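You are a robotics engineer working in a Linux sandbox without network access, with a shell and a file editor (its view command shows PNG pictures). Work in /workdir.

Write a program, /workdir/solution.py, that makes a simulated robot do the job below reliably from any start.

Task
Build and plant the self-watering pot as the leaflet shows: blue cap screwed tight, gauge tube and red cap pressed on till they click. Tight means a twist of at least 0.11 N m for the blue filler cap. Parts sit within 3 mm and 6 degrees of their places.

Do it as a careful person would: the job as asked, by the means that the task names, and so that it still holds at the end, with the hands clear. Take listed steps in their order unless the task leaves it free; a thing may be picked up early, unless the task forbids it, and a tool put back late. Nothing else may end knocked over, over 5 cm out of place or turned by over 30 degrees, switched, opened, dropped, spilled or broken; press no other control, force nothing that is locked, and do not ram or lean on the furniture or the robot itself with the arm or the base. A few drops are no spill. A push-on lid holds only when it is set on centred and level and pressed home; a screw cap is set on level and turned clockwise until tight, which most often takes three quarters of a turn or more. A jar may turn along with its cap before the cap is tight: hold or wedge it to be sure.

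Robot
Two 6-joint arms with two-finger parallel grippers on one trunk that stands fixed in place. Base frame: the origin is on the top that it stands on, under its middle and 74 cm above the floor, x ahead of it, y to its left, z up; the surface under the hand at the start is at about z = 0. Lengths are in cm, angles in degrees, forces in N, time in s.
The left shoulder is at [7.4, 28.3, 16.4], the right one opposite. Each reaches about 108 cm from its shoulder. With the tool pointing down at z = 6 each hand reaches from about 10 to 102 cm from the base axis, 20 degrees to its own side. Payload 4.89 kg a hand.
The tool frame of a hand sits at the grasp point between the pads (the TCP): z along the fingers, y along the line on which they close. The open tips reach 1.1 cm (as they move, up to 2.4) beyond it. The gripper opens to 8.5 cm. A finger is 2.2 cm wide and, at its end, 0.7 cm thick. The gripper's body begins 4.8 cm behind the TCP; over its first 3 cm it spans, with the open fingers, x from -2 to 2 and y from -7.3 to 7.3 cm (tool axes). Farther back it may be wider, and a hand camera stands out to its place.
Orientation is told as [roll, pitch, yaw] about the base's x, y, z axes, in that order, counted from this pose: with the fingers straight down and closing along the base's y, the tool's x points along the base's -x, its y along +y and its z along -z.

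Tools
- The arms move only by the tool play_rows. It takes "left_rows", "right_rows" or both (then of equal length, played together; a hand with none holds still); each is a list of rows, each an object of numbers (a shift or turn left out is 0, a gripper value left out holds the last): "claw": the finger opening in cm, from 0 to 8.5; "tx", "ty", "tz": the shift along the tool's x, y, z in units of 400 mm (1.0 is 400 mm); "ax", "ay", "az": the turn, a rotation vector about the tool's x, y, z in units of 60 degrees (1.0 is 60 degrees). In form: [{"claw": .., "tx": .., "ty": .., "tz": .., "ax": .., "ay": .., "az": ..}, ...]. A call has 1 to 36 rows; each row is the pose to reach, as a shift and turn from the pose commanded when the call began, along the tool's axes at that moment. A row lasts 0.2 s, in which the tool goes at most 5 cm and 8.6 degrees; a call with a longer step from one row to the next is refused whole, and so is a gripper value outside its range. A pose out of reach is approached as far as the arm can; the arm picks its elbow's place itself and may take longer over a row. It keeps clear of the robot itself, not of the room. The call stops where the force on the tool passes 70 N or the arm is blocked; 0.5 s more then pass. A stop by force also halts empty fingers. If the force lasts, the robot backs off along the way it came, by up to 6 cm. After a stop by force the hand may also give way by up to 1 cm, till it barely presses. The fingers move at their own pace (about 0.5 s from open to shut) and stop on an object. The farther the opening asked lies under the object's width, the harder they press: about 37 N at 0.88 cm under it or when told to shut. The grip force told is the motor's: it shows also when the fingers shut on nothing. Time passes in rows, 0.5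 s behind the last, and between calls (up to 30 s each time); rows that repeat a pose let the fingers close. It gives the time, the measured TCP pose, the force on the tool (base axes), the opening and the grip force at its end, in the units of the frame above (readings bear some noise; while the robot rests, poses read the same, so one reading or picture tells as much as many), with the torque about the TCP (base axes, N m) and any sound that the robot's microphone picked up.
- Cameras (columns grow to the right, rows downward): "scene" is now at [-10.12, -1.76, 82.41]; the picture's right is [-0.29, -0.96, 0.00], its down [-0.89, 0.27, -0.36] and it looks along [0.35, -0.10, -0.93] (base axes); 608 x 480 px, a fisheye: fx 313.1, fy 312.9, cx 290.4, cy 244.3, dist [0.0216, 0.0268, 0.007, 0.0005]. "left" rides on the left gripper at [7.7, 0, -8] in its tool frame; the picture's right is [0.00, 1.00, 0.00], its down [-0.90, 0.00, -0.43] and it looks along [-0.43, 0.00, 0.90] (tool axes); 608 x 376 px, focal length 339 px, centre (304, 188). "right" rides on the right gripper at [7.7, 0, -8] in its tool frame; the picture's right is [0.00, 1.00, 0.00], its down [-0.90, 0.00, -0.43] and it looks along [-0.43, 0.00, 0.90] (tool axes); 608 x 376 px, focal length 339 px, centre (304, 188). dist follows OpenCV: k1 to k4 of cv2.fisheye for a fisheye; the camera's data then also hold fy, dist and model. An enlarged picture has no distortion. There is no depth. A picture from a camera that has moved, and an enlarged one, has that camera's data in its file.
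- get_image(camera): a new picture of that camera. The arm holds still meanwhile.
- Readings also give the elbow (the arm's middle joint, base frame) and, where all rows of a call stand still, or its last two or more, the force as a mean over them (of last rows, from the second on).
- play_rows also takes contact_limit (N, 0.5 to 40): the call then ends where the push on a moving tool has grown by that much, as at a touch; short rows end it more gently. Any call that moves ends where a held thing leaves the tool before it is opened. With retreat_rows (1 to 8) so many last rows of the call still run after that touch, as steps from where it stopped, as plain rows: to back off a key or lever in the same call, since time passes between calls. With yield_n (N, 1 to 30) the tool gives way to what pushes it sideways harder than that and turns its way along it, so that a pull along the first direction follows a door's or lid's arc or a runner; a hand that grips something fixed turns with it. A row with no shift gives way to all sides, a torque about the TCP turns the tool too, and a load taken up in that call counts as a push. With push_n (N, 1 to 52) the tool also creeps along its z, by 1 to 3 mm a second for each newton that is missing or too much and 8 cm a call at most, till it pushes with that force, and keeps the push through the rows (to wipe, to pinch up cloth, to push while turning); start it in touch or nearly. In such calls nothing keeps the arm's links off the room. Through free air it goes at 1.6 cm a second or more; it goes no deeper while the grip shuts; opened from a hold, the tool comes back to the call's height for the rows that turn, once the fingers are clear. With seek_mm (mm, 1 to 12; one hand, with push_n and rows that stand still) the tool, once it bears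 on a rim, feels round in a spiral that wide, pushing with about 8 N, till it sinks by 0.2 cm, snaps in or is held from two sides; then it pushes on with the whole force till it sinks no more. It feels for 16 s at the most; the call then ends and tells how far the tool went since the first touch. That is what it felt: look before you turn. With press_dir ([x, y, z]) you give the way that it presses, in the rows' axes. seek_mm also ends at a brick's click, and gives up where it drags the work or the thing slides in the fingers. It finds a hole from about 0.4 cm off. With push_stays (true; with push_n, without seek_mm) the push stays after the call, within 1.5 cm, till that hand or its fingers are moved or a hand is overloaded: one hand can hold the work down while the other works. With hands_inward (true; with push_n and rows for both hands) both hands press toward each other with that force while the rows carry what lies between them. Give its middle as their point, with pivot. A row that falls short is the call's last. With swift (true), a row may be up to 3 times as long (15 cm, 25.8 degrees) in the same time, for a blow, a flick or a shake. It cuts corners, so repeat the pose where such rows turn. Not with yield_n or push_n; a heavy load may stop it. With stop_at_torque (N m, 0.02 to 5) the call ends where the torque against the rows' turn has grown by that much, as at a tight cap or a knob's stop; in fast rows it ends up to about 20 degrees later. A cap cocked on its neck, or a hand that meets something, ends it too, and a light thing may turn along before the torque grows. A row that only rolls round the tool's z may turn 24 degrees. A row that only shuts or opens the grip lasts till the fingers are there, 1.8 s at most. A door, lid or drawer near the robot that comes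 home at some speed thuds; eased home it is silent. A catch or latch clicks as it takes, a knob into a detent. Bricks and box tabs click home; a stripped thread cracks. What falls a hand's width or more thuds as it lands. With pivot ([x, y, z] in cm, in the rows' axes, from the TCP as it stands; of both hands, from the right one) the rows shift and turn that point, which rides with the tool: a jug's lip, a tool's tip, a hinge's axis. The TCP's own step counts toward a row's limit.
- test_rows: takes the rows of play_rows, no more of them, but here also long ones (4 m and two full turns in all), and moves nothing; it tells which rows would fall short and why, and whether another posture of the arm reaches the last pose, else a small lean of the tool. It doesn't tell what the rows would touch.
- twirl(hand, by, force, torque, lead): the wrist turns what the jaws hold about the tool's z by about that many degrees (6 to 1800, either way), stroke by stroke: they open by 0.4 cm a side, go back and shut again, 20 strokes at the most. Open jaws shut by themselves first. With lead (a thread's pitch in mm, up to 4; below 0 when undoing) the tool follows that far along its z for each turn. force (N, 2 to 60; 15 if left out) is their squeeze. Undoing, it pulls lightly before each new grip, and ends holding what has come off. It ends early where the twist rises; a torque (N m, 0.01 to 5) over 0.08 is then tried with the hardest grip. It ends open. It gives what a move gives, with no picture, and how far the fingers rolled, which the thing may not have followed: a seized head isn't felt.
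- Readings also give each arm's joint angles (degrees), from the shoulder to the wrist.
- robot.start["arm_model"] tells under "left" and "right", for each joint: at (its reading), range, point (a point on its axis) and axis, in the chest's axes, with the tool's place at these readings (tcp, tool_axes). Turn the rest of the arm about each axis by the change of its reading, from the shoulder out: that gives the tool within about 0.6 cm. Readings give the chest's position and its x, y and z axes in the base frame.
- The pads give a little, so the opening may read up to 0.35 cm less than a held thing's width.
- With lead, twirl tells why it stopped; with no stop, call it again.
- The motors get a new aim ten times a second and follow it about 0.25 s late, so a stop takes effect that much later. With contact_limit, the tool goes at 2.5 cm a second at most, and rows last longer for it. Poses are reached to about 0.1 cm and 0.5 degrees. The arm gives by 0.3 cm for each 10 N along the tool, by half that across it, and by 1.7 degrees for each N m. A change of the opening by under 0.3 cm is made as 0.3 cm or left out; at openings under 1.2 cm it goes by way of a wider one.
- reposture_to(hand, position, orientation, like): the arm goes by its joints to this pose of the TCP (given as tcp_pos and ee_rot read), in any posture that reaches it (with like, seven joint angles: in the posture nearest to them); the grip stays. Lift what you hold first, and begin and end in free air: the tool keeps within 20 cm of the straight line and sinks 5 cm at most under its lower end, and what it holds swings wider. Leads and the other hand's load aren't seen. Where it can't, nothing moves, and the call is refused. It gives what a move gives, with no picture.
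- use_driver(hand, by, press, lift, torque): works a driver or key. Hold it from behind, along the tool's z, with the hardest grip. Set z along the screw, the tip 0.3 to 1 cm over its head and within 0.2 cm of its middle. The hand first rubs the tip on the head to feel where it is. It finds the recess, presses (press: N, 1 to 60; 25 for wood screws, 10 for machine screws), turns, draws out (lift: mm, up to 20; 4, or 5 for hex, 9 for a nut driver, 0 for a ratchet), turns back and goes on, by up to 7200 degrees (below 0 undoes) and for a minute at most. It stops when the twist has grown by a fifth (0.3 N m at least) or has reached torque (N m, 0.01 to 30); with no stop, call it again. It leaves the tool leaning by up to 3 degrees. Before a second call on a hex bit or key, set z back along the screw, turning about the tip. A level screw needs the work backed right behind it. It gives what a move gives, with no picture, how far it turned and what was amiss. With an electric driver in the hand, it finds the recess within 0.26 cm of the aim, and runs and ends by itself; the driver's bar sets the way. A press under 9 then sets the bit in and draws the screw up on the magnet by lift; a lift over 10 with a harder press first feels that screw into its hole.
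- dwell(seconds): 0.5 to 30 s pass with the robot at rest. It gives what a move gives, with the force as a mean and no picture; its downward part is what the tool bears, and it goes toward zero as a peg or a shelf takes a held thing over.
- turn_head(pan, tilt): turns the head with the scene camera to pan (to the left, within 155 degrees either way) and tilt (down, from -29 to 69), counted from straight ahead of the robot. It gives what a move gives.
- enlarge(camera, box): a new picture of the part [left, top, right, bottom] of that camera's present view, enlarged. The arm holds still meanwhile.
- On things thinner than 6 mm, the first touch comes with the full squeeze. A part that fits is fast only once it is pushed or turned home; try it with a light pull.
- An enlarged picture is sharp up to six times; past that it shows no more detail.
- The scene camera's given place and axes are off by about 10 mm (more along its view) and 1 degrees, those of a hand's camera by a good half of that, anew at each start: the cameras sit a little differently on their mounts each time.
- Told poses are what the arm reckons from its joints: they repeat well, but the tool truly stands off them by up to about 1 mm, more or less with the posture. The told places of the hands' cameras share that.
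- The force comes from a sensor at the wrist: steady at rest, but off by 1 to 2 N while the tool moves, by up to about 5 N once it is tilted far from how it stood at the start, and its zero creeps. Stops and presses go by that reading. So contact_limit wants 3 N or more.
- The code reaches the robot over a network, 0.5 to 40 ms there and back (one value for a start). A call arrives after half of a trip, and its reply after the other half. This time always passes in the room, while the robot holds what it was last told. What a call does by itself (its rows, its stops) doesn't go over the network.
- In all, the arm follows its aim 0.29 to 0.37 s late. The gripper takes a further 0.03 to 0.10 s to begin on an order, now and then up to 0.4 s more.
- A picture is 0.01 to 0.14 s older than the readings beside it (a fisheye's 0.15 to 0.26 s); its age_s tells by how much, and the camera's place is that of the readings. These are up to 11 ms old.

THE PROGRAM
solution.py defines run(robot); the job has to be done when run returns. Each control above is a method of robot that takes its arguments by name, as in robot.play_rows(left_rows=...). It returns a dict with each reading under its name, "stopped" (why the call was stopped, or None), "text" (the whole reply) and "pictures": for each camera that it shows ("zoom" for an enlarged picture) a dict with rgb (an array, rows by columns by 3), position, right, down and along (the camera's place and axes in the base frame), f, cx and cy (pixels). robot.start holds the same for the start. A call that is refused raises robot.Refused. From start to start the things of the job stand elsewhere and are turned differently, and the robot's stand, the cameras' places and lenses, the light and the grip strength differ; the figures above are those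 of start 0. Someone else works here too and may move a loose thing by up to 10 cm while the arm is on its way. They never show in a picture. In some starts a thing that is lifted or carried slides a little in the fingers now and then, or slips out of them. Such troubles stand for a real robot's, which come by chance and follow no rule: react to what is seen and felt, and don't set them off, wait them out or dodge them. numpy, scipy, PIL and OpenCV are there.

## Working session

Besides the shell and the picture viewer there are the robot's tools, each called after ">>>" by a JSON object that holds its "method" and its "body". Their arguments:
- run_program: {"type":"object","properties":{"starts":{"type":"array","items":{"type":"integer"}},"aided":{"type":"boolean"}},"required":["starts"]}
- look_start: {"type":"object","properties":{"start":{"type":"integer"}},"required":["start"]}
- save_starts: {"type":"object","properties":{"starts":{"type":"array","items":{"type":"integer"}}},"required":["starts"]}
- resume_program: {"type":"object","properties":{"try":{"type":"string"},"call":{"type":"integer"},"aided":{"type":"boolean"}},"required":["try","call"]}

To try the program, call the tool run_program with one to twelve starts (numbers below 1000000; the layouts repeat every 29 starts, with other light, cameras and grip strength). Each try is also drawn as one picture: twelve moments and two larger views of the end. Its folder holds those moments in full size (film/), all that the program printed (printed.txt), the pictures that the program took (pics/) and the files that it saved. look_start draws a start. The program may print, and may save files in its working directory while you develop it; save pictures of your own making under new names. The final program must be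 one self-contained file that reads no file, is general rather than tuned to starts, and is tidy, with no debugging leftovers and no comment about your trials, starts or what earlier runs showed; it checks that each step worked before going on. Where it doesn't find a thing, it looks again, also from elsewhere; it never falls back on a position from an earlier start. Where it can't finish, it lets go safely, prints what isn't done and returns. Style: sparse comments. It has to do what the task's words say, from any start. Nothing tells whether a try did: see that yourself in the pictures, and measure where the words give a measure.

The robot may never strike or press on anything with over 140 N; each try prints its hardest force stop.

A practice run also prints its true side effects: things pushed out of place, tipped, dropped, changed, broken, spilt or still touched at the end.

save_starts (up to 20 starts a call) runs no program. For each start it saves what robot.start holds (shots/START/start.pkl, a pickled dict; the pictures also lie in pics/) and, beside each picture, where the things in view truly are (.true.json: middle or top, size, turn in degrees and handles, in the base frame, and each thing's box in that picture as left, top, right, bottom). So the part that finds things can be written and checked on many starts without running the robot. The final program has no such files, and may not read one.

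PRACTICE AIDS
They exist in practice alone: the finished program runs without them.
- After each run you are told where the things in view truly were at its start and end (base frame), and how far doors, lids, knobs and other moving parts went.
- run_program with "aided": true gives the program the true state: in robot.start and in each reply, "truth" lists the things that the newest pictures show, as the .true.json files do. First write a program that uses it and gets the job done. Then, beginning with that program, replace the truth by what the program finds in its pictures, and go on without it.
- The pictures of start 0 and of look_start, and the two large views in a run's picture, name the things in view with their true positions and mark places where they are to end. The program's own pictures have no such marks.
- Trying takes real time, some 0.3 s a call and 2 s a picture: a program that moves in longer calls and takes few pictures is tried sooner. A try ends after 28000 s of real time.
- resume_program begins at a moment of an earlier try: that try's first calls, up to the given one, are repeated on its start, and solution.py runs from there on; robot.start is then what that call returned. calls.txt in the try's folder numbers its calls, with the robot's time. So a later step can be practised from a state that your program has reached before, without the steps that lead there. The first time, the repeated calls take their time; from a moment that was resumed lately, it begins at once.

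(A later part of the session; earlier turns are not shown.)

>>> {"method": "run_program", "body": {"starts": [70,71,72,73,74,75,76,77,78,79,80,81]}}

```text
start 70: the program ran to its end; ended at 631 s after 385 calls; force stops 0; side effects: none; picture: runs/036_start70/film.png
truly, at the start (base frame, cm): pot tank middle [31.8, 0.0, 2.8], turned 57.0 degrees; grey deck middle [44.4, 36.9, 2.2], turned -175.0 degrees; green strainer middle [23.1, -34.8, 2.1], turned -166.0 degrees; black inner pot middle [41.0, -21.0, 2.6], turned -90.0 degrees; baby alocasia middle [40.3, -31.0, 4.5], turned -90.0 degrees; blue filler cap middle [29.9, -43.2, 1.2], turned -113.0 degrees; clear gauge tube middle [28.0, 25.5, 2.9], turned -90.0 degrees; red gauge cap middle [34.3, -19.9, 1.1], turned 83.0 degrees; self-watering pot leaflet middle [60.9, 3.2, 13.3], turned -91.0 degrees; blue planter tray middle [35.0, 32.0, 0.8], turned -90.0 degrees; teal planter tray middle [35.0, -26.0, 0.8], turned -90.0 degrees
truly, at the end (base frame, cm): pot tank middle [31.8, 0.0, 2.8], turned 57.0 degrees; clay wick middle [29.6, -3.4, 2.2], turned -168.0 degrees; yellow float middle [30.6, 3.2, 4.6], turned -172.0 degrees; grey deck middle [31.8, -0.1, 5.5], turned 57.0 degrees; black inner pot middle [29.7, -3.4, 5.3], turned -74.0 degrees; baby alocasia middle [29.4, -3.2, 7.7], turned 56.0 degrees; blue filler cap middle [36.3, 3.2, 6.4], turned 52.0 degrees; clear gauge tube middle [30.5, 3.1, 7.6], turned -106.0 degrees; red gauge cap middle [30.5, 3.1, 10.0], turned 70.0 degrees
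inner pot: the inner pot is not where it was
The pot is built and planted.

start 71: the program ran to its end; ended at 542 s after 331 calls; force stops 0; side effects: none; picture: runs/036_start71/film.png
truly, at the start (base frame, cm): pot tank middle [38.1, 6.7, 2.8], turned 61.0 degrees; grey deck middle [50.0, 35.3, 2.2], turned -1.0 degrees; green strainer middle [24.6, -9.8, 1.7], turned -41.0 degrees; black inner pot middle [41.0, -21.0, 2.6], turned -90.0 degrees; baby alocasia middle [40.3, -31.0, 4.5], turned -90.0 degrees; blue filler cap middle [34.2, -23.9, 1.6], turned 161.0 degrees; clear gauge tube middle [28.0, 25.5, 2.9], turned -90.0 degrees; red gauge cap middle [26.2, -16.4, 1.1], turned 33.0 degrees; self-watering pot leaflet middle [60.7, 1.6, 13.3], turned -90.0 degrees; teal planter tray middle [35.0, -26.0, 0.8], turned -90.0 degrees; blue planter tray middle [35.0, 32.0, 0.8], turned -90.0 degrees
truly, at the end (base frame, cm): pot tank middle [38.1, 6.7, 2.8], turned 61.0 degrees; clay wick middle [36.2, 3.3, 2.2], turned -89.0 degrees; yellow float middle [36.7, 9.9, 4.6], turned 175.0 degrees; grey deck middle [38.2, 6.7, 5.5], turned 61.0 degrees; black inner pot middle [41.0, -21.0, 2.6], turned -90.0 degrees; baby alocasia middle [40.3, -31.0, 4.5], turned -90.0 degrees; blue filler cap middle [42.5, 10.3, 6.4], turned 164.0 degrees; clear gauge tube middle [36.8, 9.8, 7.6], turned -86.0 degrees; red gauge cap middle [26.2, -16.4, 1.1], turned 34.0 degrees
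deck: the deck is not where it was
red cap: no way to set the red cap down
red cap: no way to set the red cap down
red cap: no way to set the red cap down
Giving up: the red cap would not go on.
Not done: red cap, inner pot, plant.

start 72: the program ran to its end; ended at 602 s after 351 calls; force stops 0; side effects: none; picture: runs/036_start72/film.png
truly, at the start (base frame, cm): pot tank middle [34.7, 4.3, 2.8], turned -18.0 degrees; grey deck middle [44.4, 35.8, 2.2], turned -156.0 degrees; green strainer middle [32.8, -18.4, 2.1], turned -38.0 degrees; black inner pot middle [41.0, -21.0, 2.6], turned -90.0 degrees; baby alocasia middle [40.3, -31.0, 4.5], turned -90.0 degrees; blue filler cap middle [23.5, -36.7, 1.6], turned -104.0 degrees; red gauge cap middle [30.5, -9.2, 0.7], turned -73.0 degrees; blue planter tray middle [35.0, 32.0, 0.8], turned -90.0 degrees; self-watering pot leaflet middle [61.1, 0.8, 13.3], turned -91.0 degrees; teal planter tray middle [35.0, -26.0, 0.8], turned -90.0 degrees
truly, at the end (base frame, cm): pot tank middle [34.7, 4.3, 2.8], turned -18.0 degrees; clay wick middle [30.9, 5.5, 2.2], turned -78.0 degrees; yellow float middle [37.4, 6.3, 4.6], turned -142.0 degrees; grey deck middle [34.7, 4.3, 5.5], turned -19.0 degrees; black inner pot middle [30.9, 5.6, 5.3], turned -63.0 degrees; baby alocasia middle [31.0, 5.9, 7.7], turned -19.0 degrees; blue filler cap middle [39.0, 0.7, 6.4], turned 47.0 degrees; clear gauge tube middle [37.5, 6.3, 7.6], turned -108.0 degrees; red gauge cap middle [37.5, 6.3, 10.0], turned -106.0 degrees
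The pot is built and planted.

start 73: the program ran to its end; ended at 653 s after 392 calls; force stops 0; side effects: none; picture: runs/036_start73/film.png
truly, at the start (base frame, cm): pot tank middle [38.6, -1.4, 2.8], turned 120.0 degrees; grey deck middle [38.0, 23.0, 2.2], turned 107.0 degrees; green strainer middle [30.2, -16.1, 2.1], turned -80.0 degrees; black inner pot middle [41.0, -21.0, 2.6], turned -90.0 degrees; baby alocasia middle [40.3, -31.0, 4.5], turned -90.0 degrees; blue filler cap middle [25.8, -8.6, 1.2], turned 130.0 degrees; red gauge cap middle [31.0, -30.9, 1.1], turned -108.0 degrees; self-watering pot leaflet middle [60.8, 0.6, 13.3], turned -90.0 degrees; teal planter tray middle [35.0, -26.0, 0.8], turned -90.0 degrees; blue planter tray middle [35.0, 32.0, 0.8], turned -90.0 degrees
truly, at the end (base frame, cm): pot tank middle [38.6, -1.4, 2.8], turned 120.0 degrees; clay wick middle [40.6, -4.9, 2.2], turned -165.0 degrees; yellow float middle [35.2, -1.1, 4.6], turned -138.0 degrees; grey deck middle [38.6, -1.3, 5.5], turned 120.0 degrees; black inner pot middle [40.6, -4.8, 5.3], turned -89.0 degrees; baby alocasia middle [40.2, -5.0, 7.7], turned 121.0 degrees; blue filler cap middle [37.7, 4.2, 6.4], turned 117.0 degrees; clear gauge tube middle [35.2, -1.0, 7.6], turned -119.0 degrees; red gauge cap middle [35.2, -1.0, 10.0], turned -60.0 degrees
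The pot is built and planted.

start 74: the program ran to its end; ended at 611 s after 386 calls; force stops 0; side effects: none; picture: runs/036_start74/film.png
truly, at the start (base frame, cm): pot tank middle [29.8, 0.4, 2.8], turned 7.0 degrees; grey deck middle [47.5, 34.4, 2.2], turned -58.0 degrees; green strainer middle [34.3, -16.4, 2.1], turned 81.0 degrees; black inner pot middle [41.0, -21.0, 2.6], turned -90.0 degrees; baby alocasia middle [40.3, -31.0, 4.5], turned -90.0 degrees; blue filler cap middle [29.6, -44.8, 1.2], turned 14.0 degrees; red gauge cap middle [26.3, -10.4, 0.7], turned 21.0 degrees; self-watering pot leaflet middle [60.5, 3.0, 13.3], turned -90.0 degrees; blue planter tray middle [35.0, 32.0, 0.8], turned -90.0 degrees; teal planter tray middle [35.0, -26.0, 0.8], turned -90.0 degrees
truly, at the end (base frame, cm): pot tank middle [29.9, 0.4, 2.8], turned 7.0 degrees; clay wick middle [25.9, -0.1, 2.2], turned -158.0 degrees; yellow float middle [31.4, 3.5, 4.6], turned -149.0 degrees; grey deck middle [29.9, 0.4, 5.5], turned 7.0 degrees; black inner pot middle [26.0, 0.0, 5.3], turned -82.0 degrees; baby alocasia middle [25.9, 0.3, 7.7], turned 7.0 degrees; blue filler cap middle [35.3, -0.9, 6.4], turned 98.0 degrees; clear gauge tube middle [31.6, 3.5, 7.6], turned -112.0 degrees; red gauge cap middle [31.6, 3.5, 10.0], turned -2.0 degrees
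The pot is built and planted.

start 75: the program ran to its end; ended at 658 s after 404 calls; force stops 0; side effects: none; picture: runs/036_start75/film.png
truly, at the start (base frame, cm): pot tank middle [24.7, 0.4, 2.8], turned 96.0 degrees; yellow float middle [22.7, 30.6, 4.2], turned -89.0 degrees; grey deck middle [42.6, 33.4, 2.2], turned 177.0 degrees; green strainer middle [20.0, -44.8, 1.7], turned 150.0 degrees; black inner pot middle [36.0, -21.0, 2.6], turned -90.0 degrees; baby alocasia middle [35.3, -31.0, 4.5], turned -90.0 degrees; blue filler cap middle [28.2, -15.3, 1.6], turned -137.0 degrees; clear gauge tube middle [22.9, 24.1, 2.9], turned -89.0 degrees; red gauge cap middle [29.9, -25.1, 1.1], turned 9.0 degrees; self-watering pot leaflet middle [56.4, 3.5, 13.3], turned -91.0 degrees; teal planter tray middle [30.0, -26.0, 0.8], turned -90.0 degrees; tube plug middle [49.3, -57.0, 0.7], turned 90.0 degrees; tube plug middle [49.3, -58.9, 0.7], turned 90.0 degrees; tube plug middle [49.3, -60.8, 0.7], turned 90.0 degrees; tube plug middle [49.3, -62.7, 0.7], turned 90.0 degrees; tube plug middle [49.3, -64.6, 0.7], turned 90.0 degrees
truly, at the end (base frame, cm): pot tank middle [24.6, 0.5, 2.8], turned 96.0 degrees; clay wick middle [25.1, -3.5, 2.2], turned -113.0 degrees; yellow float middle [21.6, 2.1, 4.6], turned -142.0 degrees; grey deck middle [24.6, 0.5, 5.5], turned 96.0 degrees; black inner pot middle [25.1, -3.6, 5.3], turned -23.0 degrees; baby alocasia middle [24.8, -3.6, 7.7], turned 96.0 degrees; blue filler cap middle [26.0, 5.8, 6.4], turned 173.0 degrees; clear gauge tube middle [21.6, 2.2, 7.6], turned -126.0 degrees; red gauge cap middle [21.6, 2.2, 10.0], turned -15.0 degrees
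The pot is built and planted.

start 76: the program ran to its end; ended at 583 s after 342 calls; force stops 0; side effects: none; picture: runs/036_start76/film.png
truly, at the start (base frame, cm): pot tank middle [37.6, 5.6, 2.8], turned -3.0 degrees; grey deck middle [40.1, 26.3, 2.1], turned -90.0 degrees; green strainer middle [33.5, -9.3, 1.7], turned -93.0 degrees; black inner pot middle [41.0, -21.0, 2.6], turned -90.0 degrees; baby alocasia middle [40.3, -31.0, 4.5], turned -90.0 degrees; blue filler cap middle [31.8, -15.6, 1.6], turned 99.0 degrees; clear gauge tube middle [27.7, 25.3, 2.9], turned -91.0 degrees; red gauge cap middle [23.0, -34.1, 1.1], turned 75.0 degrees; self-watering pot leaflet middle [61.3, 0.0, 13.3], turned -88.0 degrees; blue planter tray middle [34.8, 31.7, 0.8], turned -91.0 degrees; teal planter tray middle [35.0, -26.0, 0.8], turned -90.0 degrees
truly, at the end (base frame, cm): pot tank middle [37.6, 5.6, 2.8], turned -4.0 degrees; clay wick middle [33.6, 5.8, 2.2], turned -79.0 degrees; yellow float middle [39.8, 8.3, 4.6], turned -141.0 degrees; grey deck middle [37.6, 5.7, 5.5], turned -4.0 degrees; black inner pot middle [33.6, 5.9, 5.3], turned -63.0 degrees; baby alocasia middle [33.6, 6.2, 7.7], turned -3.0 degrees; blue filler cap middle [42.6, 3.4, 6.4], turned 23.0 degrees; clear gauge tube middle [39.8, 8.4, 7.6], turned -123.0 degrees; red gauge cap middle [39.8, 8.4, 10.0], turned 100.0 degrees
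The pot is built and planted.

start 77: the program ran to its end; ended at 604 s after 358 calls; force stops 0; side effects: none; picture: runs/036_start77/film.png
truly, at the start (base frame, cm): pot tank middle [34.4, -1.7, 2.8], turned 168.0 degrees; grey deck middle [43.0, 38.8, 2.3], turned 169.0 degrees; green strainer middle [29.1, -11.7, 1.7], turned 126.0 degrees; black inner pot middle [41.0, -21.0, 2.6], turned -90.0 degrees; baby alocasia middle [40.3, -31.0, 4.5], turned -90.0 degrees; blue filler cap middle [31.2, -26.9, 1.6], turned 59.0 degrees; clear gauge tube middle [28.0, 25.5, 2.9], turned -90.0 degrees; red gauge cap middle [26.0, -45.6, 0.7], turned -75.0 degrees; self-watering pot leaflet middle [61.1, 1.4, 13.3], turned -89.0 degrees; blue planter tray middle [35.0, 32.0, 0.8], turned -90.0 degrees; teal planter tray middle [35.0, -26.0, 0.8], turned -90.0 degrees
truly, at the end (base frame, cm): pot tank middle [34.4, -1.7, 2.8], turned 168.0 degrees; clay wick middle [38.3, -2.6, 2.2], turned -147.0 degrees; yellow float middle [31.8, -4.0, 4.6], turned -151.0 degrees; grey deck middle [34.4, -1.7, 5.5], turned 167.0 degrees; black inner pot middle [38.2, -2.6, 5.3], turned -72.0 degrees; baby alocasia middle [38.1, -2.9, 7.7], turned 167.0 degrees; blue filler cap middle [29.8, 1.4, 6.4], turned 92.0 degrees; clear gauge tube middle [31.8, -4.0, 7.6], turned -132.0 degrees; red gauge cap middle [31.8, -4.0, 10.0], turned 63.0 degrees
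The pot is built and planted.

start 78: the program ran to its end; ended at 608 s after 359 calls; force stops 0; side effects: none; picture: runs/036_start78/film.png
truly, at the start (base frame, cm): pot tank middle [39.7, 0.2, 2.8], turned 131.0 degrees; yellow float middle [28.0, 32.0, 4.2], turned -90.0 degrees; grey deck middle [39.9, 29.0, 2.1], turned 41.0 degrees; green strainer middle [30.6, -32.9, 2.1], turned 98.0 degrees; black inner pot middle [40.3, -21.1, 2.6], turned -92.0 degrees; baby alocasia middle [39.2, -31.1, 4.5], turned -92.0 degrees; blue filler cap middle [26.9, -8.7, 1.2], turned 103.0 degrees; clear gauge tube middle [28.0, 25.5, 2.9], turned -90.0 degrees; red gauge cap middle [26.2, -25.0, 1.1], turned 9.0 degrees; self-watering pot leaflet middle [60.5, 3.0, 13.3], turned -90.0 degrees; teal planter tray middle [34.1, -25.9, 0.8], turned -92.0 degrees; blue planter tray middle [35.0, 32.0, 0.8], turned -90.0 degrees; tube plug middle [54.3, -57.0, 0.7], turned 90.0 degrees
truly, at the end (base frame, cm): pot tank middle [39.7, 0.2, 2.8], turned 131.0 degrees; clay wick middle [42.4, -2.8, 2.2], turned -79.0 degrees; yellow float middle [36.3, -0.2, 4.6], turned -145.0 degrees; grey deck middle [39.8, 0.2, 5.5], turned 131.0 degrees; black inner pot middle [42.4, -2.9, 5.3], turned -81.0 degrees; baby alocasia middle [42.1, -3.1, 7.7], turned 132.0 degrees; blue filler cap middle [37.9, 5.4, 6.4], turned 100.0 degrees; clear gauge tube middle [36.3, -0.1, 7.6], turned -139.0 degrees; red gauge cap middle [36.3, -0.1, 10.0], turned 74.0 degrees
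The pot is built and planted.

start 79: the program ran to its end; ended at 668 s after 399 calls; force stops 0; side effects: none; picture: runs/036_start79/film.png
truly, at the start (base frame, cm): pot tank middle [27.3, 7.8, 2.8], turned 149.0 degrees; grey deck middle [33.2, 35.4, 1.9], turned -178.0 degrees; black inner pot middle [36.0, -21.0, 2.6], turned -90.0 degrees; baby alocasia middle [35.3, -31.0, 4.5], turned -90.0 degrees; blue filler cap middle [20.8, -31.8, 1.6], turned 88.0 degrees; red gauge cap middle [29.7, -42.1, 0.7], turned -143.0 degrees; self-watering pot leaflet middle [55.8, 4.5, 13.3], turned -91.0 degrees; blue planter tray middle [30.0, 32.0, 0.8], turned -90.0 degrees
truly, at the end (base frame, cm): pot tank middle [27.3, 7.8, 2.8], turned 149.0 degrees; yellow float middle [24.1, 6.5, 4.6], turned -119.0 degrees; grey deck middle [27.3, 7.8, 5.5], turned 148.0 degrees; black inner pot middle [30.7, 5.7, 5.3], turned -61.0 degrees; baby alocasia middle [30.6, 5.5, 7.7], turned 149.0 degrees; blue filler cap middle [23.9, 12.2, 6.4], turned -138.0 degrees; clear gauge tube middle [24.1, 6.5, 7.6], turned -120.0 degrees; red gauge cap middle [24.1, 6.5, 10.0], turned 46.0 degrees
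red cap: the red cap is not where it was
The pot is built and planted.

start 80: the program ran to its end; ended at 603 s after 387 calls; force stops 0; side effects: none; picture: runs/036_start80/film.png
truly, at the start (base frame, cm): pot tank middle [33.0, 5.0, 2.8], turned 175.0 degrees; grey deck middle [38.7, 36.3, 2.0], turned 113.0 degrees; green strainer middle [29.9, -9.2, 1.7], turned 162.0 degrees; black inner pot middle [41.0, -21.0, 2.6], turned -90.0 degrees; baby alocasia middle [40.3, -31.0, 4.5], turned -90.0 degrees; blue filler cap middle [33.8, -17.2, 1.6], turned 150.0 degrees; clear gauge tube middle [28.0, 25.5, 2.9], turned -90.0 degrees; red gauge cap middle [26.4, -28.2, 1.1], turned -77.0 degrees; self-watering pot leaflet middle [61.3, 4.4, 13.3], turned -90.0 degrees; blue planter tray middle [35.0, 32.0, 0.8], turned -90.0 degrees; teal planter tray middle [35.0, -26.0, 0.8], turned -90.0 degrees
truly, at the end (base frame, cm): pot tank middle [33.1, 5.0, 2.8], turned 174.0 degrees; clay wick middle [37.1, 4.6, 2.2], turned -81.0 degrees; yellow float middle [30.8, 2.5, 4.6], turned -144.0 degrees; grey deck middle [33.1, 5.0, 5.5], turned 174.0 degrees; black inner pot middle [37.1, 4.7, 5.3], turned -80.0 degrees; baby alocasia middle [37.1, 4.3, 7.7], turned 174.0 degrees; blue filler cap middle [28.1, 7.6, 6.4], turned 102.0 degrees; clear gauge tube middle [30.8, 2.5, 7.6], turned -125.0 degrees; red gauge cap middle [30.8, 2.5, 10.0], turned 6.0 degrees
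The pot is built and planted.

start 81: the program ran to its end; ended at 587 s after 373 calls; force stops 0; side effects: none; picture: runs/036_start81/film.png
truly, at the start (base frame, cm): pot tank middle [28.9, 4.9, 2.8], turned 19.0 degrees; yellow float middle [28.0, 32.0, 4.2], turned -90.0 degrees; grey deck middle [39.9, 35.0, 2.1], turned 87.0 degrees; green strainer middle [23.2, -31.7, 2.1], turned 108.0 degrees; black inner pot middle [41.0, -21.0, 2.6], turned -90.0 degrees; baby alocasia middle [40.3, -31.0, 4.5], turned -90.0 degrees; blue filler cap middle [33.2, -15.6, 1.6], turned -167.0 degrees; clear gauge tube middle [28.0, 25.5, 2.9], turned -90.0 degrees; red gauge cap middle [29.9, -36.5, 1.1], turned 21.0 degrees; self-watering pot leaflet middle [61.0, 0.2, 13.3], turned -90.0 degrees; teal planter tray middle [35.0, -26.0, 0.8], turned -90.0 degrees; blue planter tray middle [35.0, 32.0, 0.8], turned -90.0 degrees
truly, at the end (base frame, cm): pot tank middle [28.9, 4.9, 2.8], turned 19.0 degrees; clay wick middle [25.2, 3.6, 2.2], turned -100.0 degrees; yellow float middle [29.9, 8.3, 4.6], turned -126.0 degrees; grey deck middle [29.0, 5.0, 5.5], turned 19.0 degrees; black inner pot middle [25.2, 3.6, 5.3], turned -55.0 degrees; baby alocasia middle [25.0, 3.9, 7.7], turned 20.0 degrees; blue filler cap middle [34.5, 4.8, 6.4], turned 125.0 degrees; clear gauge tube middle [29.9, 8.3, 7.6], turned -130.0 degrees; red gauge cap middle [29.9, 8.3, 10.0], turned 115.0 degrees
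The pot is built and planted.
```

```bash
cd /workdir && sed -n 1,520p solution.py
```

```text
"""Builds and plants the self-watering pot. Lengths are in cm, angles in degrees, poses are 4x4 matrices."""
import re
from copy import copy
from dataclasses import dataclass
from functools import cached_property
from itertools import product

import cv2
import numpy as np
from scipy.ndimage import gaussian_filter1d
from scipy.optimize import least_squares
from scipy.spatial.transform import Rotation

UP = np.array([0.0, 0.0, 1.0])
FINGERS_DOWN = np.diag([-1.0, 1.0, -1.0])
TIGHT = 0.2  # N m on the filler cap: the 0.11 asked for, with a margin for the wrist sensor


class Trouble(Exception):
    """A step did not work out."""


# ---------------------------------------------------------------- poses

def pose(p=(0, 0, 0), R=None):
    T = np.eye(4)
    T[:3, 3] = p
    if R is not None:
        T[:3, :3] = R
    return T


def turn(vector):
    return Rotation.from_rotvec(vector, degrees=True).as_matrix()


def turn_vector(R):
    return Rotation.from_matrix(R).as_rotvec(degrees=True)


def flat(x, y, z, yaw=0.0):
    return pose((x, y, z), turn(yaw * UP))


def apply(T, X):
    return np.asarray(X, float) @ T[:3, :3].T + T[:3, 3]


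def inv(T):
    return pose(-T[:3, :3].T @ T[:3, 3], T[:3, :3].T)


def shifted(T, by):
    return pose(T[:3, 3] + by, T[:3, :3])


def nudged(T, d):
    return pose(T[:3, 3] + d[:3], turn(d[3:]) @ T[:3, :3])


def unit(v):
    v = np.asarray(v, float)
    return v / np.maximum(np.linalg.norm(v, axis=-1, keepdims=True), 1e-9)


def angle(a, b):
    return float(np.degrees(np.arccos(np.clip(unit(a) @ unit(b), -1, 1))))


def swing(a, b):
    """The shortest turn that takes direction a to direction b."""
    return turn(unit(np.cross(a, b)) * angle(a, b))


def heading(v):
    return float(np.degrees(np.arctan2(v[1], v[0])))


def tilt_of(T):
    return angle(T[:3, 2], UP)


def wrap(a):
    return (a + 180) % 360 - 180


def gap(A, B):
    return float(np.linalg.norm(A[:3, 3] - B[:3, 3]))


def turn_gap(A, B):
    return float(np.linalg.norm(turn_vector(A[:3, :3].T @ B[:3, :3])))


# ---------------------------------------------------------------- shapes

class Shape:
    """Turned bodies (x, y, outline of (r, z) from the foot outward and up) and boxes, with their visible edges.

    paint is the colour (see tint) that the shape has between two heights; flank stands in for it from the side.
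    """
    CELL = 0.02

    def __init__(self, lathes=(), boxes=(), lines=(), rings=(), skin=(), spacing=0.1, clear=False, paint=(), flank=()):
        self.lathes = [(np.array([x, y]), np.array(outline, float)) for x, y, outline in lathes]
        self.boxes = [(np.array(lo, float), np.array(hi, float)) for lo, hi in boxes]
        self.lines, self.skin, self.spacing, self.clear = lines, skin, spacing, clear
        self.paint, self.flank = paint, flank or paint
        creases = [(*centre, *b) for centre, outline in self.lathes
                   for a, b, c in zip(np.roll(outline, 1, 0), outline, np.roll(outline, -1, 0))
                   if b[0] > 0.05 and angle(b - a, c - b) > 20]
        parts = [self.circle(*c) for c in [*creases, *rings]] + [self.line(a, b) for a, b in lines]
        self.points, self.tangents = (np.vstack([p[i] for p in parts] or [np.zeros((0, 3))]) for i in (0, 1))
        self.sections = [self.section(outline) for _, outline in self.lathes]

    def circle(self, x, y, r, z):
        a = np.linspace(0, 2 * np.pi, int(np.clip(6.3 * r / self.spacing, 8, 90)), endpoint=False)
        return np.c_[x + r * np.cos(a), y + r * np.sin(a), 0 * a + z], np.c_[-np.sin(a), np.cos(a), 0 * a]

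    def line(self, a, b):
        a, b = np.array(a, float), np.array(b, float)
        n = max(1, int(np.linalg.norm(b - a) / self.spacing))
        return a + np.outer((np.arange(n) + 0.5) / n, b - a), np.tile(unit(b - a), (n, 1))

    def section(self, outline):
        cells = np.round((outline + (0, 0.2 - outline[:, 1].min())) / self.CELL).astype(np.int32)
        grid = np.zeros(cells.max(0)[::-1] + 10, np.uint8)
        cv2.fillPoly(grid, [cells], 1)
        return cv2.erode(grid, np.ones((3, 3), np.uint8)) > 0

    @cached_property
    def cloud(self):
        """Points all over the surface."""
        parts = [self.points, *self.skin]
        for centre, outline in self.lathes:
            for a, b in zip(outline, np.roll(outline, -1, 0)):
                parts += [self.circle(*centre, r, z)[0] for r, z in between(a, b, 0.2) if r > 0.05]
        for lo, hi in self.boxes:
            grid = np.stack(np.meshgrid(*(between(a, b, 0.25) for a, b in zip(lo, hi))), -1).reshape(-1, 3)
            parts.append(grid[((grid == lo) | (grid == hi)).any(1) & ~self.contains(grid)])
        return np.vstack(parts)

    @cached_property
    def ball(self):
        """The middle and the radius of a ball around the shape."""
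        middle = (self.cloud.min(0) + self.cloud.max(0)) / 2
        return middle, float(np.linalg.norm(self.cloud - middle, axis=1).max())

    def painted(self, eye, count=200):
        """The colour seen from eye and the points that show it."""
        if not self.paint:
            return None, np.zeros((0, 3))
        colour, low, high = self.paint if angle(eye - self.ball[0], UP) < 60 else self.flank
        X = self.cloud[(self.cloud[:, 2] >= low) & (self.cloud[:, 2] <= high)]
        X = np.random.default_rng(0).permutation(X)[:3 * count]
        return colour, X[~self.hides(X, eye)][:count]

    def edges(self, eye):
        """Points and directions of the creases and of the outline seen from eye."""
        parts = [(self.points, self.tangents)]
        for centre, outline in self.lathes:
            away = eye[:2] - centre
            for (r0, z0), (r1, z1) in zip(outline, outline[1:]):
                if z1 - z0 < 0.25 or r0 < 0.05:
                    continue
                c = (r0 + (r1 - r0) / (z1 - z0) * (eye[2] - z0)) / max(np.hypot(*away), 1e-6)
                for a in np.arctan2(away[1], away[0]) + np.arccos(c) * np.array([1, -1]) if abs(c) < 1 else ():
                    out = np.array([np.cos(a), np.sin(a)])
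                    parts.append(self.line((*(centre + r0 * out), z0), (*(centre + r1 * out), z1)))
        return np.vstack([p[0] for p in parts]), np.vstack([p[1] for p in parts])

    def contains(self, X):
        inside = np.zeros(X.shape[:-1], bool)
        for (centre, outline), grid in zip(self.lathes, self.sections):
            r = np.hypot(X[..., 0] - centre[0], X[..., 1] - centre[1]) / self.CELL + 0.5
            z = (X[..., 2] + 0.2 - outline[:, 1].min()) / self.CELL + 0.5
            near = (r < grid.shape[1]) & (z >= 0) & (z < grid.shape[0])
            inside[near] |= grid[z[near].astype(int), r[near].astype(int)]
        for lo, hi in self.boxes:
            within = True
            for i in range(3):
                within = within & (X[..., i] > lo[i] + 0.03) & (X[..., i] < hi[i] - 0.03)
            inside |= within
        return inside

    def hides(self, X, eye):
        steps = np.r_[np.arange(0.06, 1.5, 0.07), np.arange(1.5, 6, 0.14), np.arange(6, 18, 0.3)]
        return self.contains((X[:, None] + unit(eye - X)[:, None] * steps[:, None]).astype(np.float32)).any(1)


def between(a, b, step):
    return np.linspace(a, b, int(np.linalg.norm(np.subtract(b, a)) / step) + 2)


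def corners_of(box):
    return np.array(list(product(*np.transpose(box))))


def tip_depth(width):
    """How far the finger tips reach beyond the TCP at this opening."""
    return float(np.sqrt(5.75 ** 2 - (width / 2 - 0.55) ** 2) - 3.3)


def hand_boxes(width):
    """The half of the hand at positive y, from the pad to the wrist, as corners in the tool's axes."""
    y, tip = width / 2, tip_depth(width)
    return np.array([((-1.1, y, tip - 3.8), (1.1, y + 0.75, tip)),
                     ((-0.8, y + 0.7, tip - 4.2), (0.8, y + 1.35, tip - 0.65)),
                     ((-1.5, y + 0.2, tip - 5), (1.5, y + 1.7, tip - 3.7)),
                     ((-1.9, 0.7 * y, -9.5), (1.9, y + 3.4, tip - 4.2)),
                     ((-1.9, y, -9.5), (1.9, min(7.5, y + 4.7), tip - 5.2)),
                     ((-1.9, 0, -10), (1.9, 7.5, -4.8)),
                     ((-5.6, 0, -16), (3.9, 3.9, -8.2)),
                     ((3.8, 0, -12.6), (10, 1.5, -8)),
                     ((-8, 0, -30), (8, 8, -16))])


def fingers(width):
    boxes = hand_boxes(width)[:5] + np.array([[-0.08], [0.08]])
    return Shape(boxes=[*boxes, *np.sort(boxes * (1, -1, 1), axis=1)])


# ---------------------------------------------------------------- the kit

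def turned(outline, **more):
    return Shape([(0, 0, outline)], **more)


def rectangle(x, y, z):
    corners = [(x, y, z), (-x, y, z), (-x, -y, z), (x, -y, z)]
    return list(zip(corners, corners[1:] + corners[:1]))


def walls(outer, inner, top):
    (X, Y), (x, y) = outer, inner
    return [((-X, -Y, 0), (X, -y, top)), ((-X, y, 0), (X, Y, top)),
            ((-X, -Y, 0), (-x, Y, top)), ((x, -Y, 0), (X, Y, top))]


def leaf(stalk, tip, half):
    stalk, rib = np.array(stalk), np.subtract(tip, stalk)
    rim = [(0, 0.3), (0.1, 0.77), (0.3, 1), (0.5, 0.98), (0.75, 0.71), (1, 0)]
    sides = [[stalk + t * rib + w * s * unit(np.cross(rib, UP)) for t, w in rim] for s in (half, -half)]
    return [(stalk + 0.1 * rib, tip)] + [piece for side in sides for piece in zip(side, side[1:])]


WHITE, YELLOW, GREY, BLACK = (0.03, -0.03, 5.3), (0.2, -0.78, 4.85), (-0.02, 0.03, 4.55), (-0.02, 0, 3.95)
GREEN, BLUE, RED = (-0.4, -0.43, 4.7), (-0.32, 0.45, 4.5), (0.85, -0.1, 4.5)
WOOD, LEAF, SOIL = (0.22, -0.38, 5.0), (-0.1, -0.18, 4.2), (0.35, -0.42, 4.25)

TANK_RIM, TANK_FLOOR, DECK_TOP, TRAY_FLOOR = 5.6, 0.8, 5.1, 0.4
POT_AT, GAUGE_AT, FILLER_AT = (-4.0, 0.0), (2.0, 2.8), (5.2, -2.0)
TANK_SOCKETS = [(*POT_AT, [(0.95, 0.8), (0.95, 1.7), (0.69, 1.7), (0.55, 1.52), (0.55, 0.8)]),
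                (*GAUGE_AT, [(1.29, 0.8), (1.29, 1.8), (1.02, 1.8), (0.89, 1.55), (0.89, 0.8)])]
TANK_WALLS = (walls((8.5, 5.25), (7.9, 4.65), 5.4) + walls((8.5, 5.25), (8.1, 4.85), TANK_RIM)
              + [((x - 0.5, y - 0.5, 0), (x + 0.5, y + 0.5, 4.5)) for (x, y, _), _ in rectangle(7.4, 4.15, 0)])
TANK_LINES = (rectangle(8.5, 5.25, TANK_RIM) + rectangle(8.1, 4.85, TANK_RIM) + rectangle(7.9, 4.65, 5.4)
              + [(a, (*a[:2], 0.4)) for a, _ in rectangle(8.5, 5.25, TANK_RIM)])
DECK_COLLARS = [(*POT_AT, [(2.9, 0), (2.9, 1.1), (2.66, 1.1), (2.54, 0.98), (2.54, -0.5)]),
                (*GAUGE_AT, [(0.63, 0), (0.63, 0.8), (0.5, 0.95), (0.36, 0.95), (0.36, -0.5)]),
                (*FILLER_AT, [(1.13, 0), (1.13, 1.2), (0.86, 1.2), (0.76, 1.1), (0.76, -0.5)])]
FILLER_NECK = (*FILLER_AT, [(1.13, 0), (1.13, 1.2), (1.08, 1.2), (1.08, 2.1), (0.62, 2.1), (0.62, 0)])
DECK_PLATE = [((-7.8, -4.55, -0.5), (7.8, 4.55, 0))]
LEAVES = [((0, -0.05, 7.41), (-0.63, -3.52, 6.14), 1.12), ((0, -0.1, 8.17), (0.7, 4.14, 6.59), 1.4)]

TANK = Shape(TANK_SOCKETS, TANK_WALLS, TANK_LINES, spacing=0.25)
SOCKETS = Shape(TANK_SOCKETS, TANK_WALLS)
DECK = Shape(DECK_COLLARS, DECK_PLATE, rectangle(7.8, 4.55, 0) + rectangle(7.8, 4.55, -0.5), spacing=0.25,
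             paint=(GREY, -0.5, 1.2))
COLLARS = Shape(DECK_COLLARS, DECK_PLATE)
WICK = turned([(0, 0), (0.41, 0), (0.5, 0.13), (0.5, 2.67), (0.41, 2.8), (0, 2.8)], spacing=0.07, paint=(WHITE, 0, 2.8))
FLOAT = turned([(0, 0), (0.7, 0), (0.8, 0.15), (0.8, 2.25), (0.71, 2.4), (0.165, 2.4), (0.165, 7.2), (0.08, 7.5),
                (0, 7.5)], paint=(YELLOW, 0, 2.4))
STRAINER = turned([(0, 0), (0.62, 0), (0.7, 0.1), (0.7, 2.4), (1.08, 2.4), (1.08, 3.3), (0.62, 3.3), (0.62, 2.4),
                   (0, 2.4)], paint=(GREEN, 2.5, 3.3))
BLUE_CAP = turned([(1.17, 0), (1.49, 0), (1.49, 2.14), (1.35, 2.3), (0, 2.3), (0, 2.05), (1.17, 2.05)],
                  paint=(BLUE, 0, 2.3))
TUBE = turned([(0.92, 0), (0.92, 4.88), (0.84, 5.0), (0.67, 5.0), (0.67, 0)], clear=True,
              rings=[(0, 0, 0.92, 2.97), (0, 0, 0.92, 3.79)])
RED_CAP = turned([(0.95, 0), (1.22, 0), (1.22, 1.2), (1.05, 1.4), (0, 1.4), (0, 0.8), (0.95, 0.8)], paint=(RED, 0, 1.4))
POT = turned([(0.56, 0), (2.1, 0), (2.47, 3.1), (2.8, 3.1), (2.8, 4.3), (2.26, 4.3), (2.15, 4.2), (1.82, 0.5),
              (0.56, 0.5)], spacing=0.2, paint=(BLACK, 0, 4.3))
PLANT = turned([(0, 0), (1.71, 0), (2.05, 2.7), (2.05, 4.85), (1.9, 5.05), (0, 5.05)], spacing=0.2,
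               paint=(LEAF, 5.2, 9), flank=(SOIL, 0, 4.9), lines=[line for blade in LEAVES for line in leaf(*blade)],
               skin=[between(*line, 0.2) for stalk, tip, half in LEAVES for share in (0.25, 0.5, 0.75)
                     for line in leaf(stalk, tip, share * half)[1:]])
TRAY = Shape(lines=rectangle(14.5, 12.5, 1.6) + rectangle(14.2, 12.2, 1.6), spacing=0.3)
HOLDERS = [turned([(bore + 0.62, 0), (bore + 0.62, h), (bore + 0.1, h), (bore, h - 0.1), (bore, 0)], paint=(WOOD, h, h))
           for bore, h in ((0.58, 0.9), (0.78, 1.0), (0.88, 1.0), (0.98, 1.2))]
TABLE = np.array([(8.0, -60.0), (66.0, 60.0)])
LOOKOUTS = np.array([(22, -50), (46, 50)])  # the area that the cameras are put over
SIDE_LIMIT = 68  # no part of a hand grips farther out


# ---------------------------------------------------------------- pictures

class View:
    """One picture of a hand's camera with the pose that the tool had."""

    def __init__(self, picture, tool, mount, blockers=()):
        self.rgb, self.tool, self.pose, self.blockers = picture["rgb"], tool, tool @ mount, list(blockers)
        self.f, self.centre = picture["f"], np.array([picture["cx"], picture["cy"]]) - 0.5
        self.size = np.array(self.rgb.shape[1::-1])
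        self.slopes = {}

    def project(self, X):
        c = apply(inv(self.pose), X)
        return self.centre + self.f * c[..., :2] / np.maximum(c[..., 2:], 1e-3)

    def ray(self, uv):
        d = (np.asarray(uv, float) - self.centre) / self.f
        return unit(np.concatenate([d, np.ones_like(d[..., :1])], -1)) @ self.pose[:3, :3].T

    def on_plane(self, uv, z):
        d, start = self.ray(uv), self.pose[:3, 3]
        return start + d * (z - start[2]) / np.minimum(d[..., 2:], -1e-3)

    def shows(self, X, others=(), margin=4):
        uv = self.project(X)
        seen = ((uv > margin) & (uv < self.size - 1 - margin)).all(-1)
        for shape, T in [*others, *((shape, self.tool @ held) for shape, held in self.blockers)]:
            seen[seen] = ~shape.hides(apply(inv(T), X[seen]), apply(inv(T), self.pose[:3, 3]))
        return seen

    def painted(self, shape, T, others=()):
        """How well the picture has the shape's colour where the shape would show, from 0 to 1."""
        colour, patch = shape.painted(apply(inv(T), self.pose[:3, 3]))
        X = apply(T, patch)
        X = X[self.shows(X, others)]
        return float(likeness(sample(self.rgb, self.project(X)[None]), colour).mean()) if len(X) else 1.0

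    def slope(self, blur):
        """Image gradients, scaled so that a sharp step reads as its relative contrast."""
        blur = round(1.4 ** round(np.log(blur) / np.log(1.4)), 2)
        if blur not in self.slopes:
            smooth = cv2.GaussianBlur(np.log(self.rgb.astype(np.float32) + 30), (0, 0), blur)
            gain = 2.5 * np.hypot(blur, 0.9) / 8
            self.slopes[blur] = [cv2.Sobel(smooth, -1, i, 1 - i, scale=gain) for i in (1, 0)]
        return self.slopes[blur]


def sample(image, uv):
    uv = uv.astype(np.float32)
    return cv2.remap(image, uv[..., 0], uv[..., 1], cv2.INTER_LINEAR, borderMode=cv2.BORDER_REPLICATE)


def tint(rgb):
    """Redness and blueness against green, and brightness, all on a log scale."""
    r, g, b = np.moveaxis(np.log(rgb.astype(np.float32) + 12), -1, 0)
    return np.stack([r - g, b - g, (r + g + b) / 3], -1)


def likeness(rgb, colour):
    spread = 0.15 + 0.15 * np.hypot(*colour[:2])
    return np.exp(-0.5 * (((tint(rgb) - colour) / (spread, spread, 0.55)) ** 2).sum(-1)).astype(np.float32)


class Probe:
    """The picture's edges that lie across a shape's edges, within reach of where the shape is thought to be."""
    HALF = 24

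    def __init__(self, view, shape, T, reach, others=()):
        camera = view.pose[:3, 3]
        local, along = shape.edges(apply(inv(T), camera))
        X, along = apply(T, local), along @ T[:3, :3].T
        end_on = np.abs((unit(X - camera) * along).sum(1)) >= 0.97
        seen = view.shows(X, others if shape.clear else [*others, (shape, T)]) & ~end_on
        self.view, self.local, self.points = view, local[seen], X[seen]
        X, along = X[seen], along[seen]
        self.across = unit(np.cross(X - camera, along))
        self.pixel = float(np.linalg.norm(apply(T, shape.points.mean(0)) - camera) / view.f)
        self.step = max(reach / self.HALF, 0.4 * self.pixel)
        self.strength = self.offset = np.zeros((len(X), 2 * self.HALF + 1))
        if len(X):
            self.scan(view, X, along)

    def scan(self, view, X, along):
        offsets = np.arange(-self.HALF, self.HALF + 1) * self.step
        uv = view.project(X[:, None] + self.across[:, None] * offsets[:, None])
        t = unit(view.project(X + 0.01 * along) - view.project(X))[:, None].astype(np.float32)
        gx, gy = (sample(g, uv) for g in view.slope(max(1.0, 0.8 * self.step / self.pixel)))
        normal = np.linalg.norm(gx * t[..., 1:] - gy * t[..., :1], axis=-1)
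        tangent = np.linalg.norm(gx * t[..., :1] + gy * t[..., 1:], axis=-1)
        before, after = np.roll(normal, 1, 1), np.roll(normal, -1, 1)
        peak = (normal > before) & (normal >= after) & ((uv > 2) & (uv < view.size - 3)).all(-1)
        peak[:, [0, -1]] = False
        clean = np.maximum(normal - 1.5 * tangent, 0)
        self.strength = peak * clean ** 2 / (clean ** 2 + 0.07 ** 2)
        self.offset = offsets + self.step * 0.5 * (before - after) / np.minimum(before - 2 * normal + after, -1e-9)

    def lever(self, origin):
        """How a shift and a turn about origin move each edge across itself."""
        return np.c_[self.across, np.radians(np.cross(self.points - origin, self.across))]

    def nearest(self, expected, width):
        """The best edge near each expected offset, and the trust in it."""
        trust = self.strength * np.exp(-0.5 * ((self.offset - expected[:, None]) / width) ** 2)
        best = trust.argmax(1)[:, None]
        return np.take_along_axis(self.offset, best, 1)[:, 0], np.take_along_axis(trust, best, 1)[:, 0]

    def merit(self, expected, width):
        cells = max(width / self.step, 0.7)
        field = np.minimum(gaussian_filter1d(self.strength, cells, 1, mode="constant") * cells * 2.5, 1)
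        field = np.pad(field - 0.5 * field.mean(1, keepdims=True), ((0, 0), (1, 1)))
        index = np.clip(np.rint(expected / self.step).astype(int) + self.HALF + 1, 0, field.shape[1] - 1)
        return np.take_along_axis(field, index, 1).sum(0)


def settle(probes, levers, leeway, pull, widths):
    """Least squares on the nearest edges; leeway is each unknown's spread about pull."""
    d = np.zeros(len(leeway))
    for width in widths:
        H, g = np.eye(len(d)), pull / np.maximum(leeway, 1e-9)
        for probe, J in zip(probes, levers):
            spread = max(width, 0.9 * probe.pixel)
            offset, trust = probe.nearest(J @ d, spread)
            weighted = (J * leeway).T * trust / (3 * spread) ** 2
            H, g = H + weighted @ (J * leeway), g + weighted @ offset
        d = np.linalg.solve(H, g) * leeway
    return d


def hunt(probes, levers, leeway, reach):
    """Random search for the shift and turn that lay the most edges on edges."""
    random = np.random.default_rng(0)
    best, spread = np.zeros((1, len(leeway))), 1.0
    for width, count in ((reach / 10, 2500), (reach / 16, 1000), (reach / 24, 1000)):
        tries = best[random.integers(len(best), size=count)] + spread * random.normal(size=(count, len(leeway)))
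        tries = np.vstack([best, tries]) * (leeway > 0)
        merit = sum(p.merit(J @ (tries * leeway).T, width) for p, J in zip(probes, levers))
        merit = merit / max(1, sum(len(J) for J in levers)) - 0.003 * (tries ** 2).sum(1)
        best, spread = tries[np.argsort(-merit)[:25]], spread * 0.3
    return best[0] * leeway


def fit(shape, T, views, leeway, reach=0.5, others=(), pivot=(0, 0, 0), axes=np.eye(3)):
    """The pose near T that suits the views, and the share of edges found there.

    leeway is the expected error of T: three shifts along these axes and three turns about them at pivot.
    """
    leeway, total = np.array(leeway, float), np.zeros(6)
    T = T @ pose(pivot)
    axes = np.kron(np.eye(2), axes)
    for i, span in enumerate([reach] * (reach > 0.15) + [min(reach, 0.25), 0.1]):
        probes = [Probe(view, shape, T @ inv(pose(pivot)), span, others) for view in views]
        levers = [p.lever(T[:3, 3]) @ axes for p in probes]
        if i == 0 and reach > 0.15:
            d = hunt(probes, levers, leeway, span)
        else:
            d = settle(probes, levers, leeway, -total, span * np.array([0.3, 0.25, 0.2, 0.15, 0.15, 0.15]))
        T, total = nudged(T, axes @ d), total + d
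    found = [p.nearest(J @ d, max(0.025, 1.2 * p.pixel))[1] for p, J in zip(probes, levers)]
    count = sum(map(len, found))
    return T @ inv(pose(pivot)), float(sum(map(np.sum, found)) / max(count, 40))


def best_fit(fits):
    return max(fits, key=lambda found: found[1])


# ---------------------------------------------------------------- finding things

class Plan:
    """A picture laid flat on level planes, to search it for shapes seen from above.

    Edges do not count where the picture shows one of the ignored bodies, which are given by their corners.
    """

    def __init__(self, view, cell, ignored=()):
        self.view, self.cell, self.layers = view, cell, {}
        valid = np.ones(view.rgb.shape[:2], np.float32)
        for body in ignored:
            cv2.fillConvexPoly(valid, cv2.convexHull(np.rint(view.project(body)).astype(np.int32)), 0)
        self.valid = cv2.erode(valid, np.ones((5, 5)), borderValue=0)
        corners = view.on_plane(np.array([[0, 0], [1, 0], [0, 1], [1, 1]]) * view.size, 0)[:, :2]
        near = np.maximum(corners.min(0), TABLE[0])
        far = np.maximum(np.minimum(corners.max(0), TABLE[1]), near + 1)
        self.grid = np.stack(np.meshgrid(*(np.arange(a, b, cell) for a, b in zip(near, far))), -1)
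        blur = max(0.5, 0.4 * cell * view.f / view.pose[2, 3])
        self.rgb = cv2.GaussianBlur(view.rgb.astype(np.float32), (0, 0), blur)

    def layer(self, z, kind):
        """At height z, the likeness to a colour, or the cosine or sine of twice the edges' angle."""
        if z not in self.layers:
            uv = self.view.project(np.dstack([self.grid, np.full(self.grid.shape[:2], z)]))
            rgb = sample(self.rgb, uv)
            gx, gy = (cv2.Sobel(np.log(rgb + 30), -1, i, 1 - i, scale=0.33) for i in (1, 0))
            xx, yy, xy = (gx * gx).sum(-1), (gy * gy).sum(-1), (gx * gy).sum(-1)
            weight = sample(self.valid, uv) / (xx + yy + 0.15 ** 2)
            waves = [cv2.GaussianBlur((m * weight).astype(np.float32), (0, 0), 0.7) for m in (yy - xx, -2 * xy)]
            self.layers[z] = {"rgb": rgb, "cos": waves[0], "sin": waves[1]}
        layer = self.layers[z]
        if kind not in layer:
            layer[kind] = likeness(layer["rgb"], kind)
        return layer[kind]

    def mean(self, X, weights, kind):
        """The weighted mean of a layer over the points X, for every shift of them."""
        heights = np.round(X[:, 2].max() - np.round(X[:, 2].max() - X[:, 2]), 1)
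        cells = np.rint(X[:, :2] / self.cell).astype(int)
        half, total = np.abs(cells).max(), 0
        for z in np.unique(heights):
            kernel = np.zeros((2 * half + 1,) * 2, np.float32)
            np.add.at(kernel, tuple(cells[heights == z].T[::-1] + half), weights[heights == z] / len(X))
            total = total + cv2.filter2D(self.layer(z, kind), -1, kernel, borderType=cv2.BORDER_CONSTANT)
        return total

    def search(self, shape, rest, yaws=(0,), count=4, apart=1.0):
        """The likeliest poses, with their scores, of a shape that lies as rest does, turned by one of the yaws."""
        above = apply(inv(rest), 1e3 * UP)
        local, along = shape.edges(above)
        along = along @ rest[:3, :3].T
        seen = (shape.clear | ~shape.hides(local, above)) & (np.abs(along[:, 2]) < 0.7)
        local, double = local[seen], 2 * np.arctan2(along[seen, 1], along[seen, 0])
        colour, patch = shape.painted(above)
        best, which = np.full(self.grid.shape[:2], -1.0), np.zeros(self.grid.shape[:2])
        for yaw in yaws:
            T, phase = flat(0, 0, 0, yaw) @ rest, double + 2 * np.radians(yaw)
            score = self.mean(apply(T, local), np.cos(phase), "cos") + self.mean(apply(T, local), np.sin(phase), "sin")
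            if len(patch):
```

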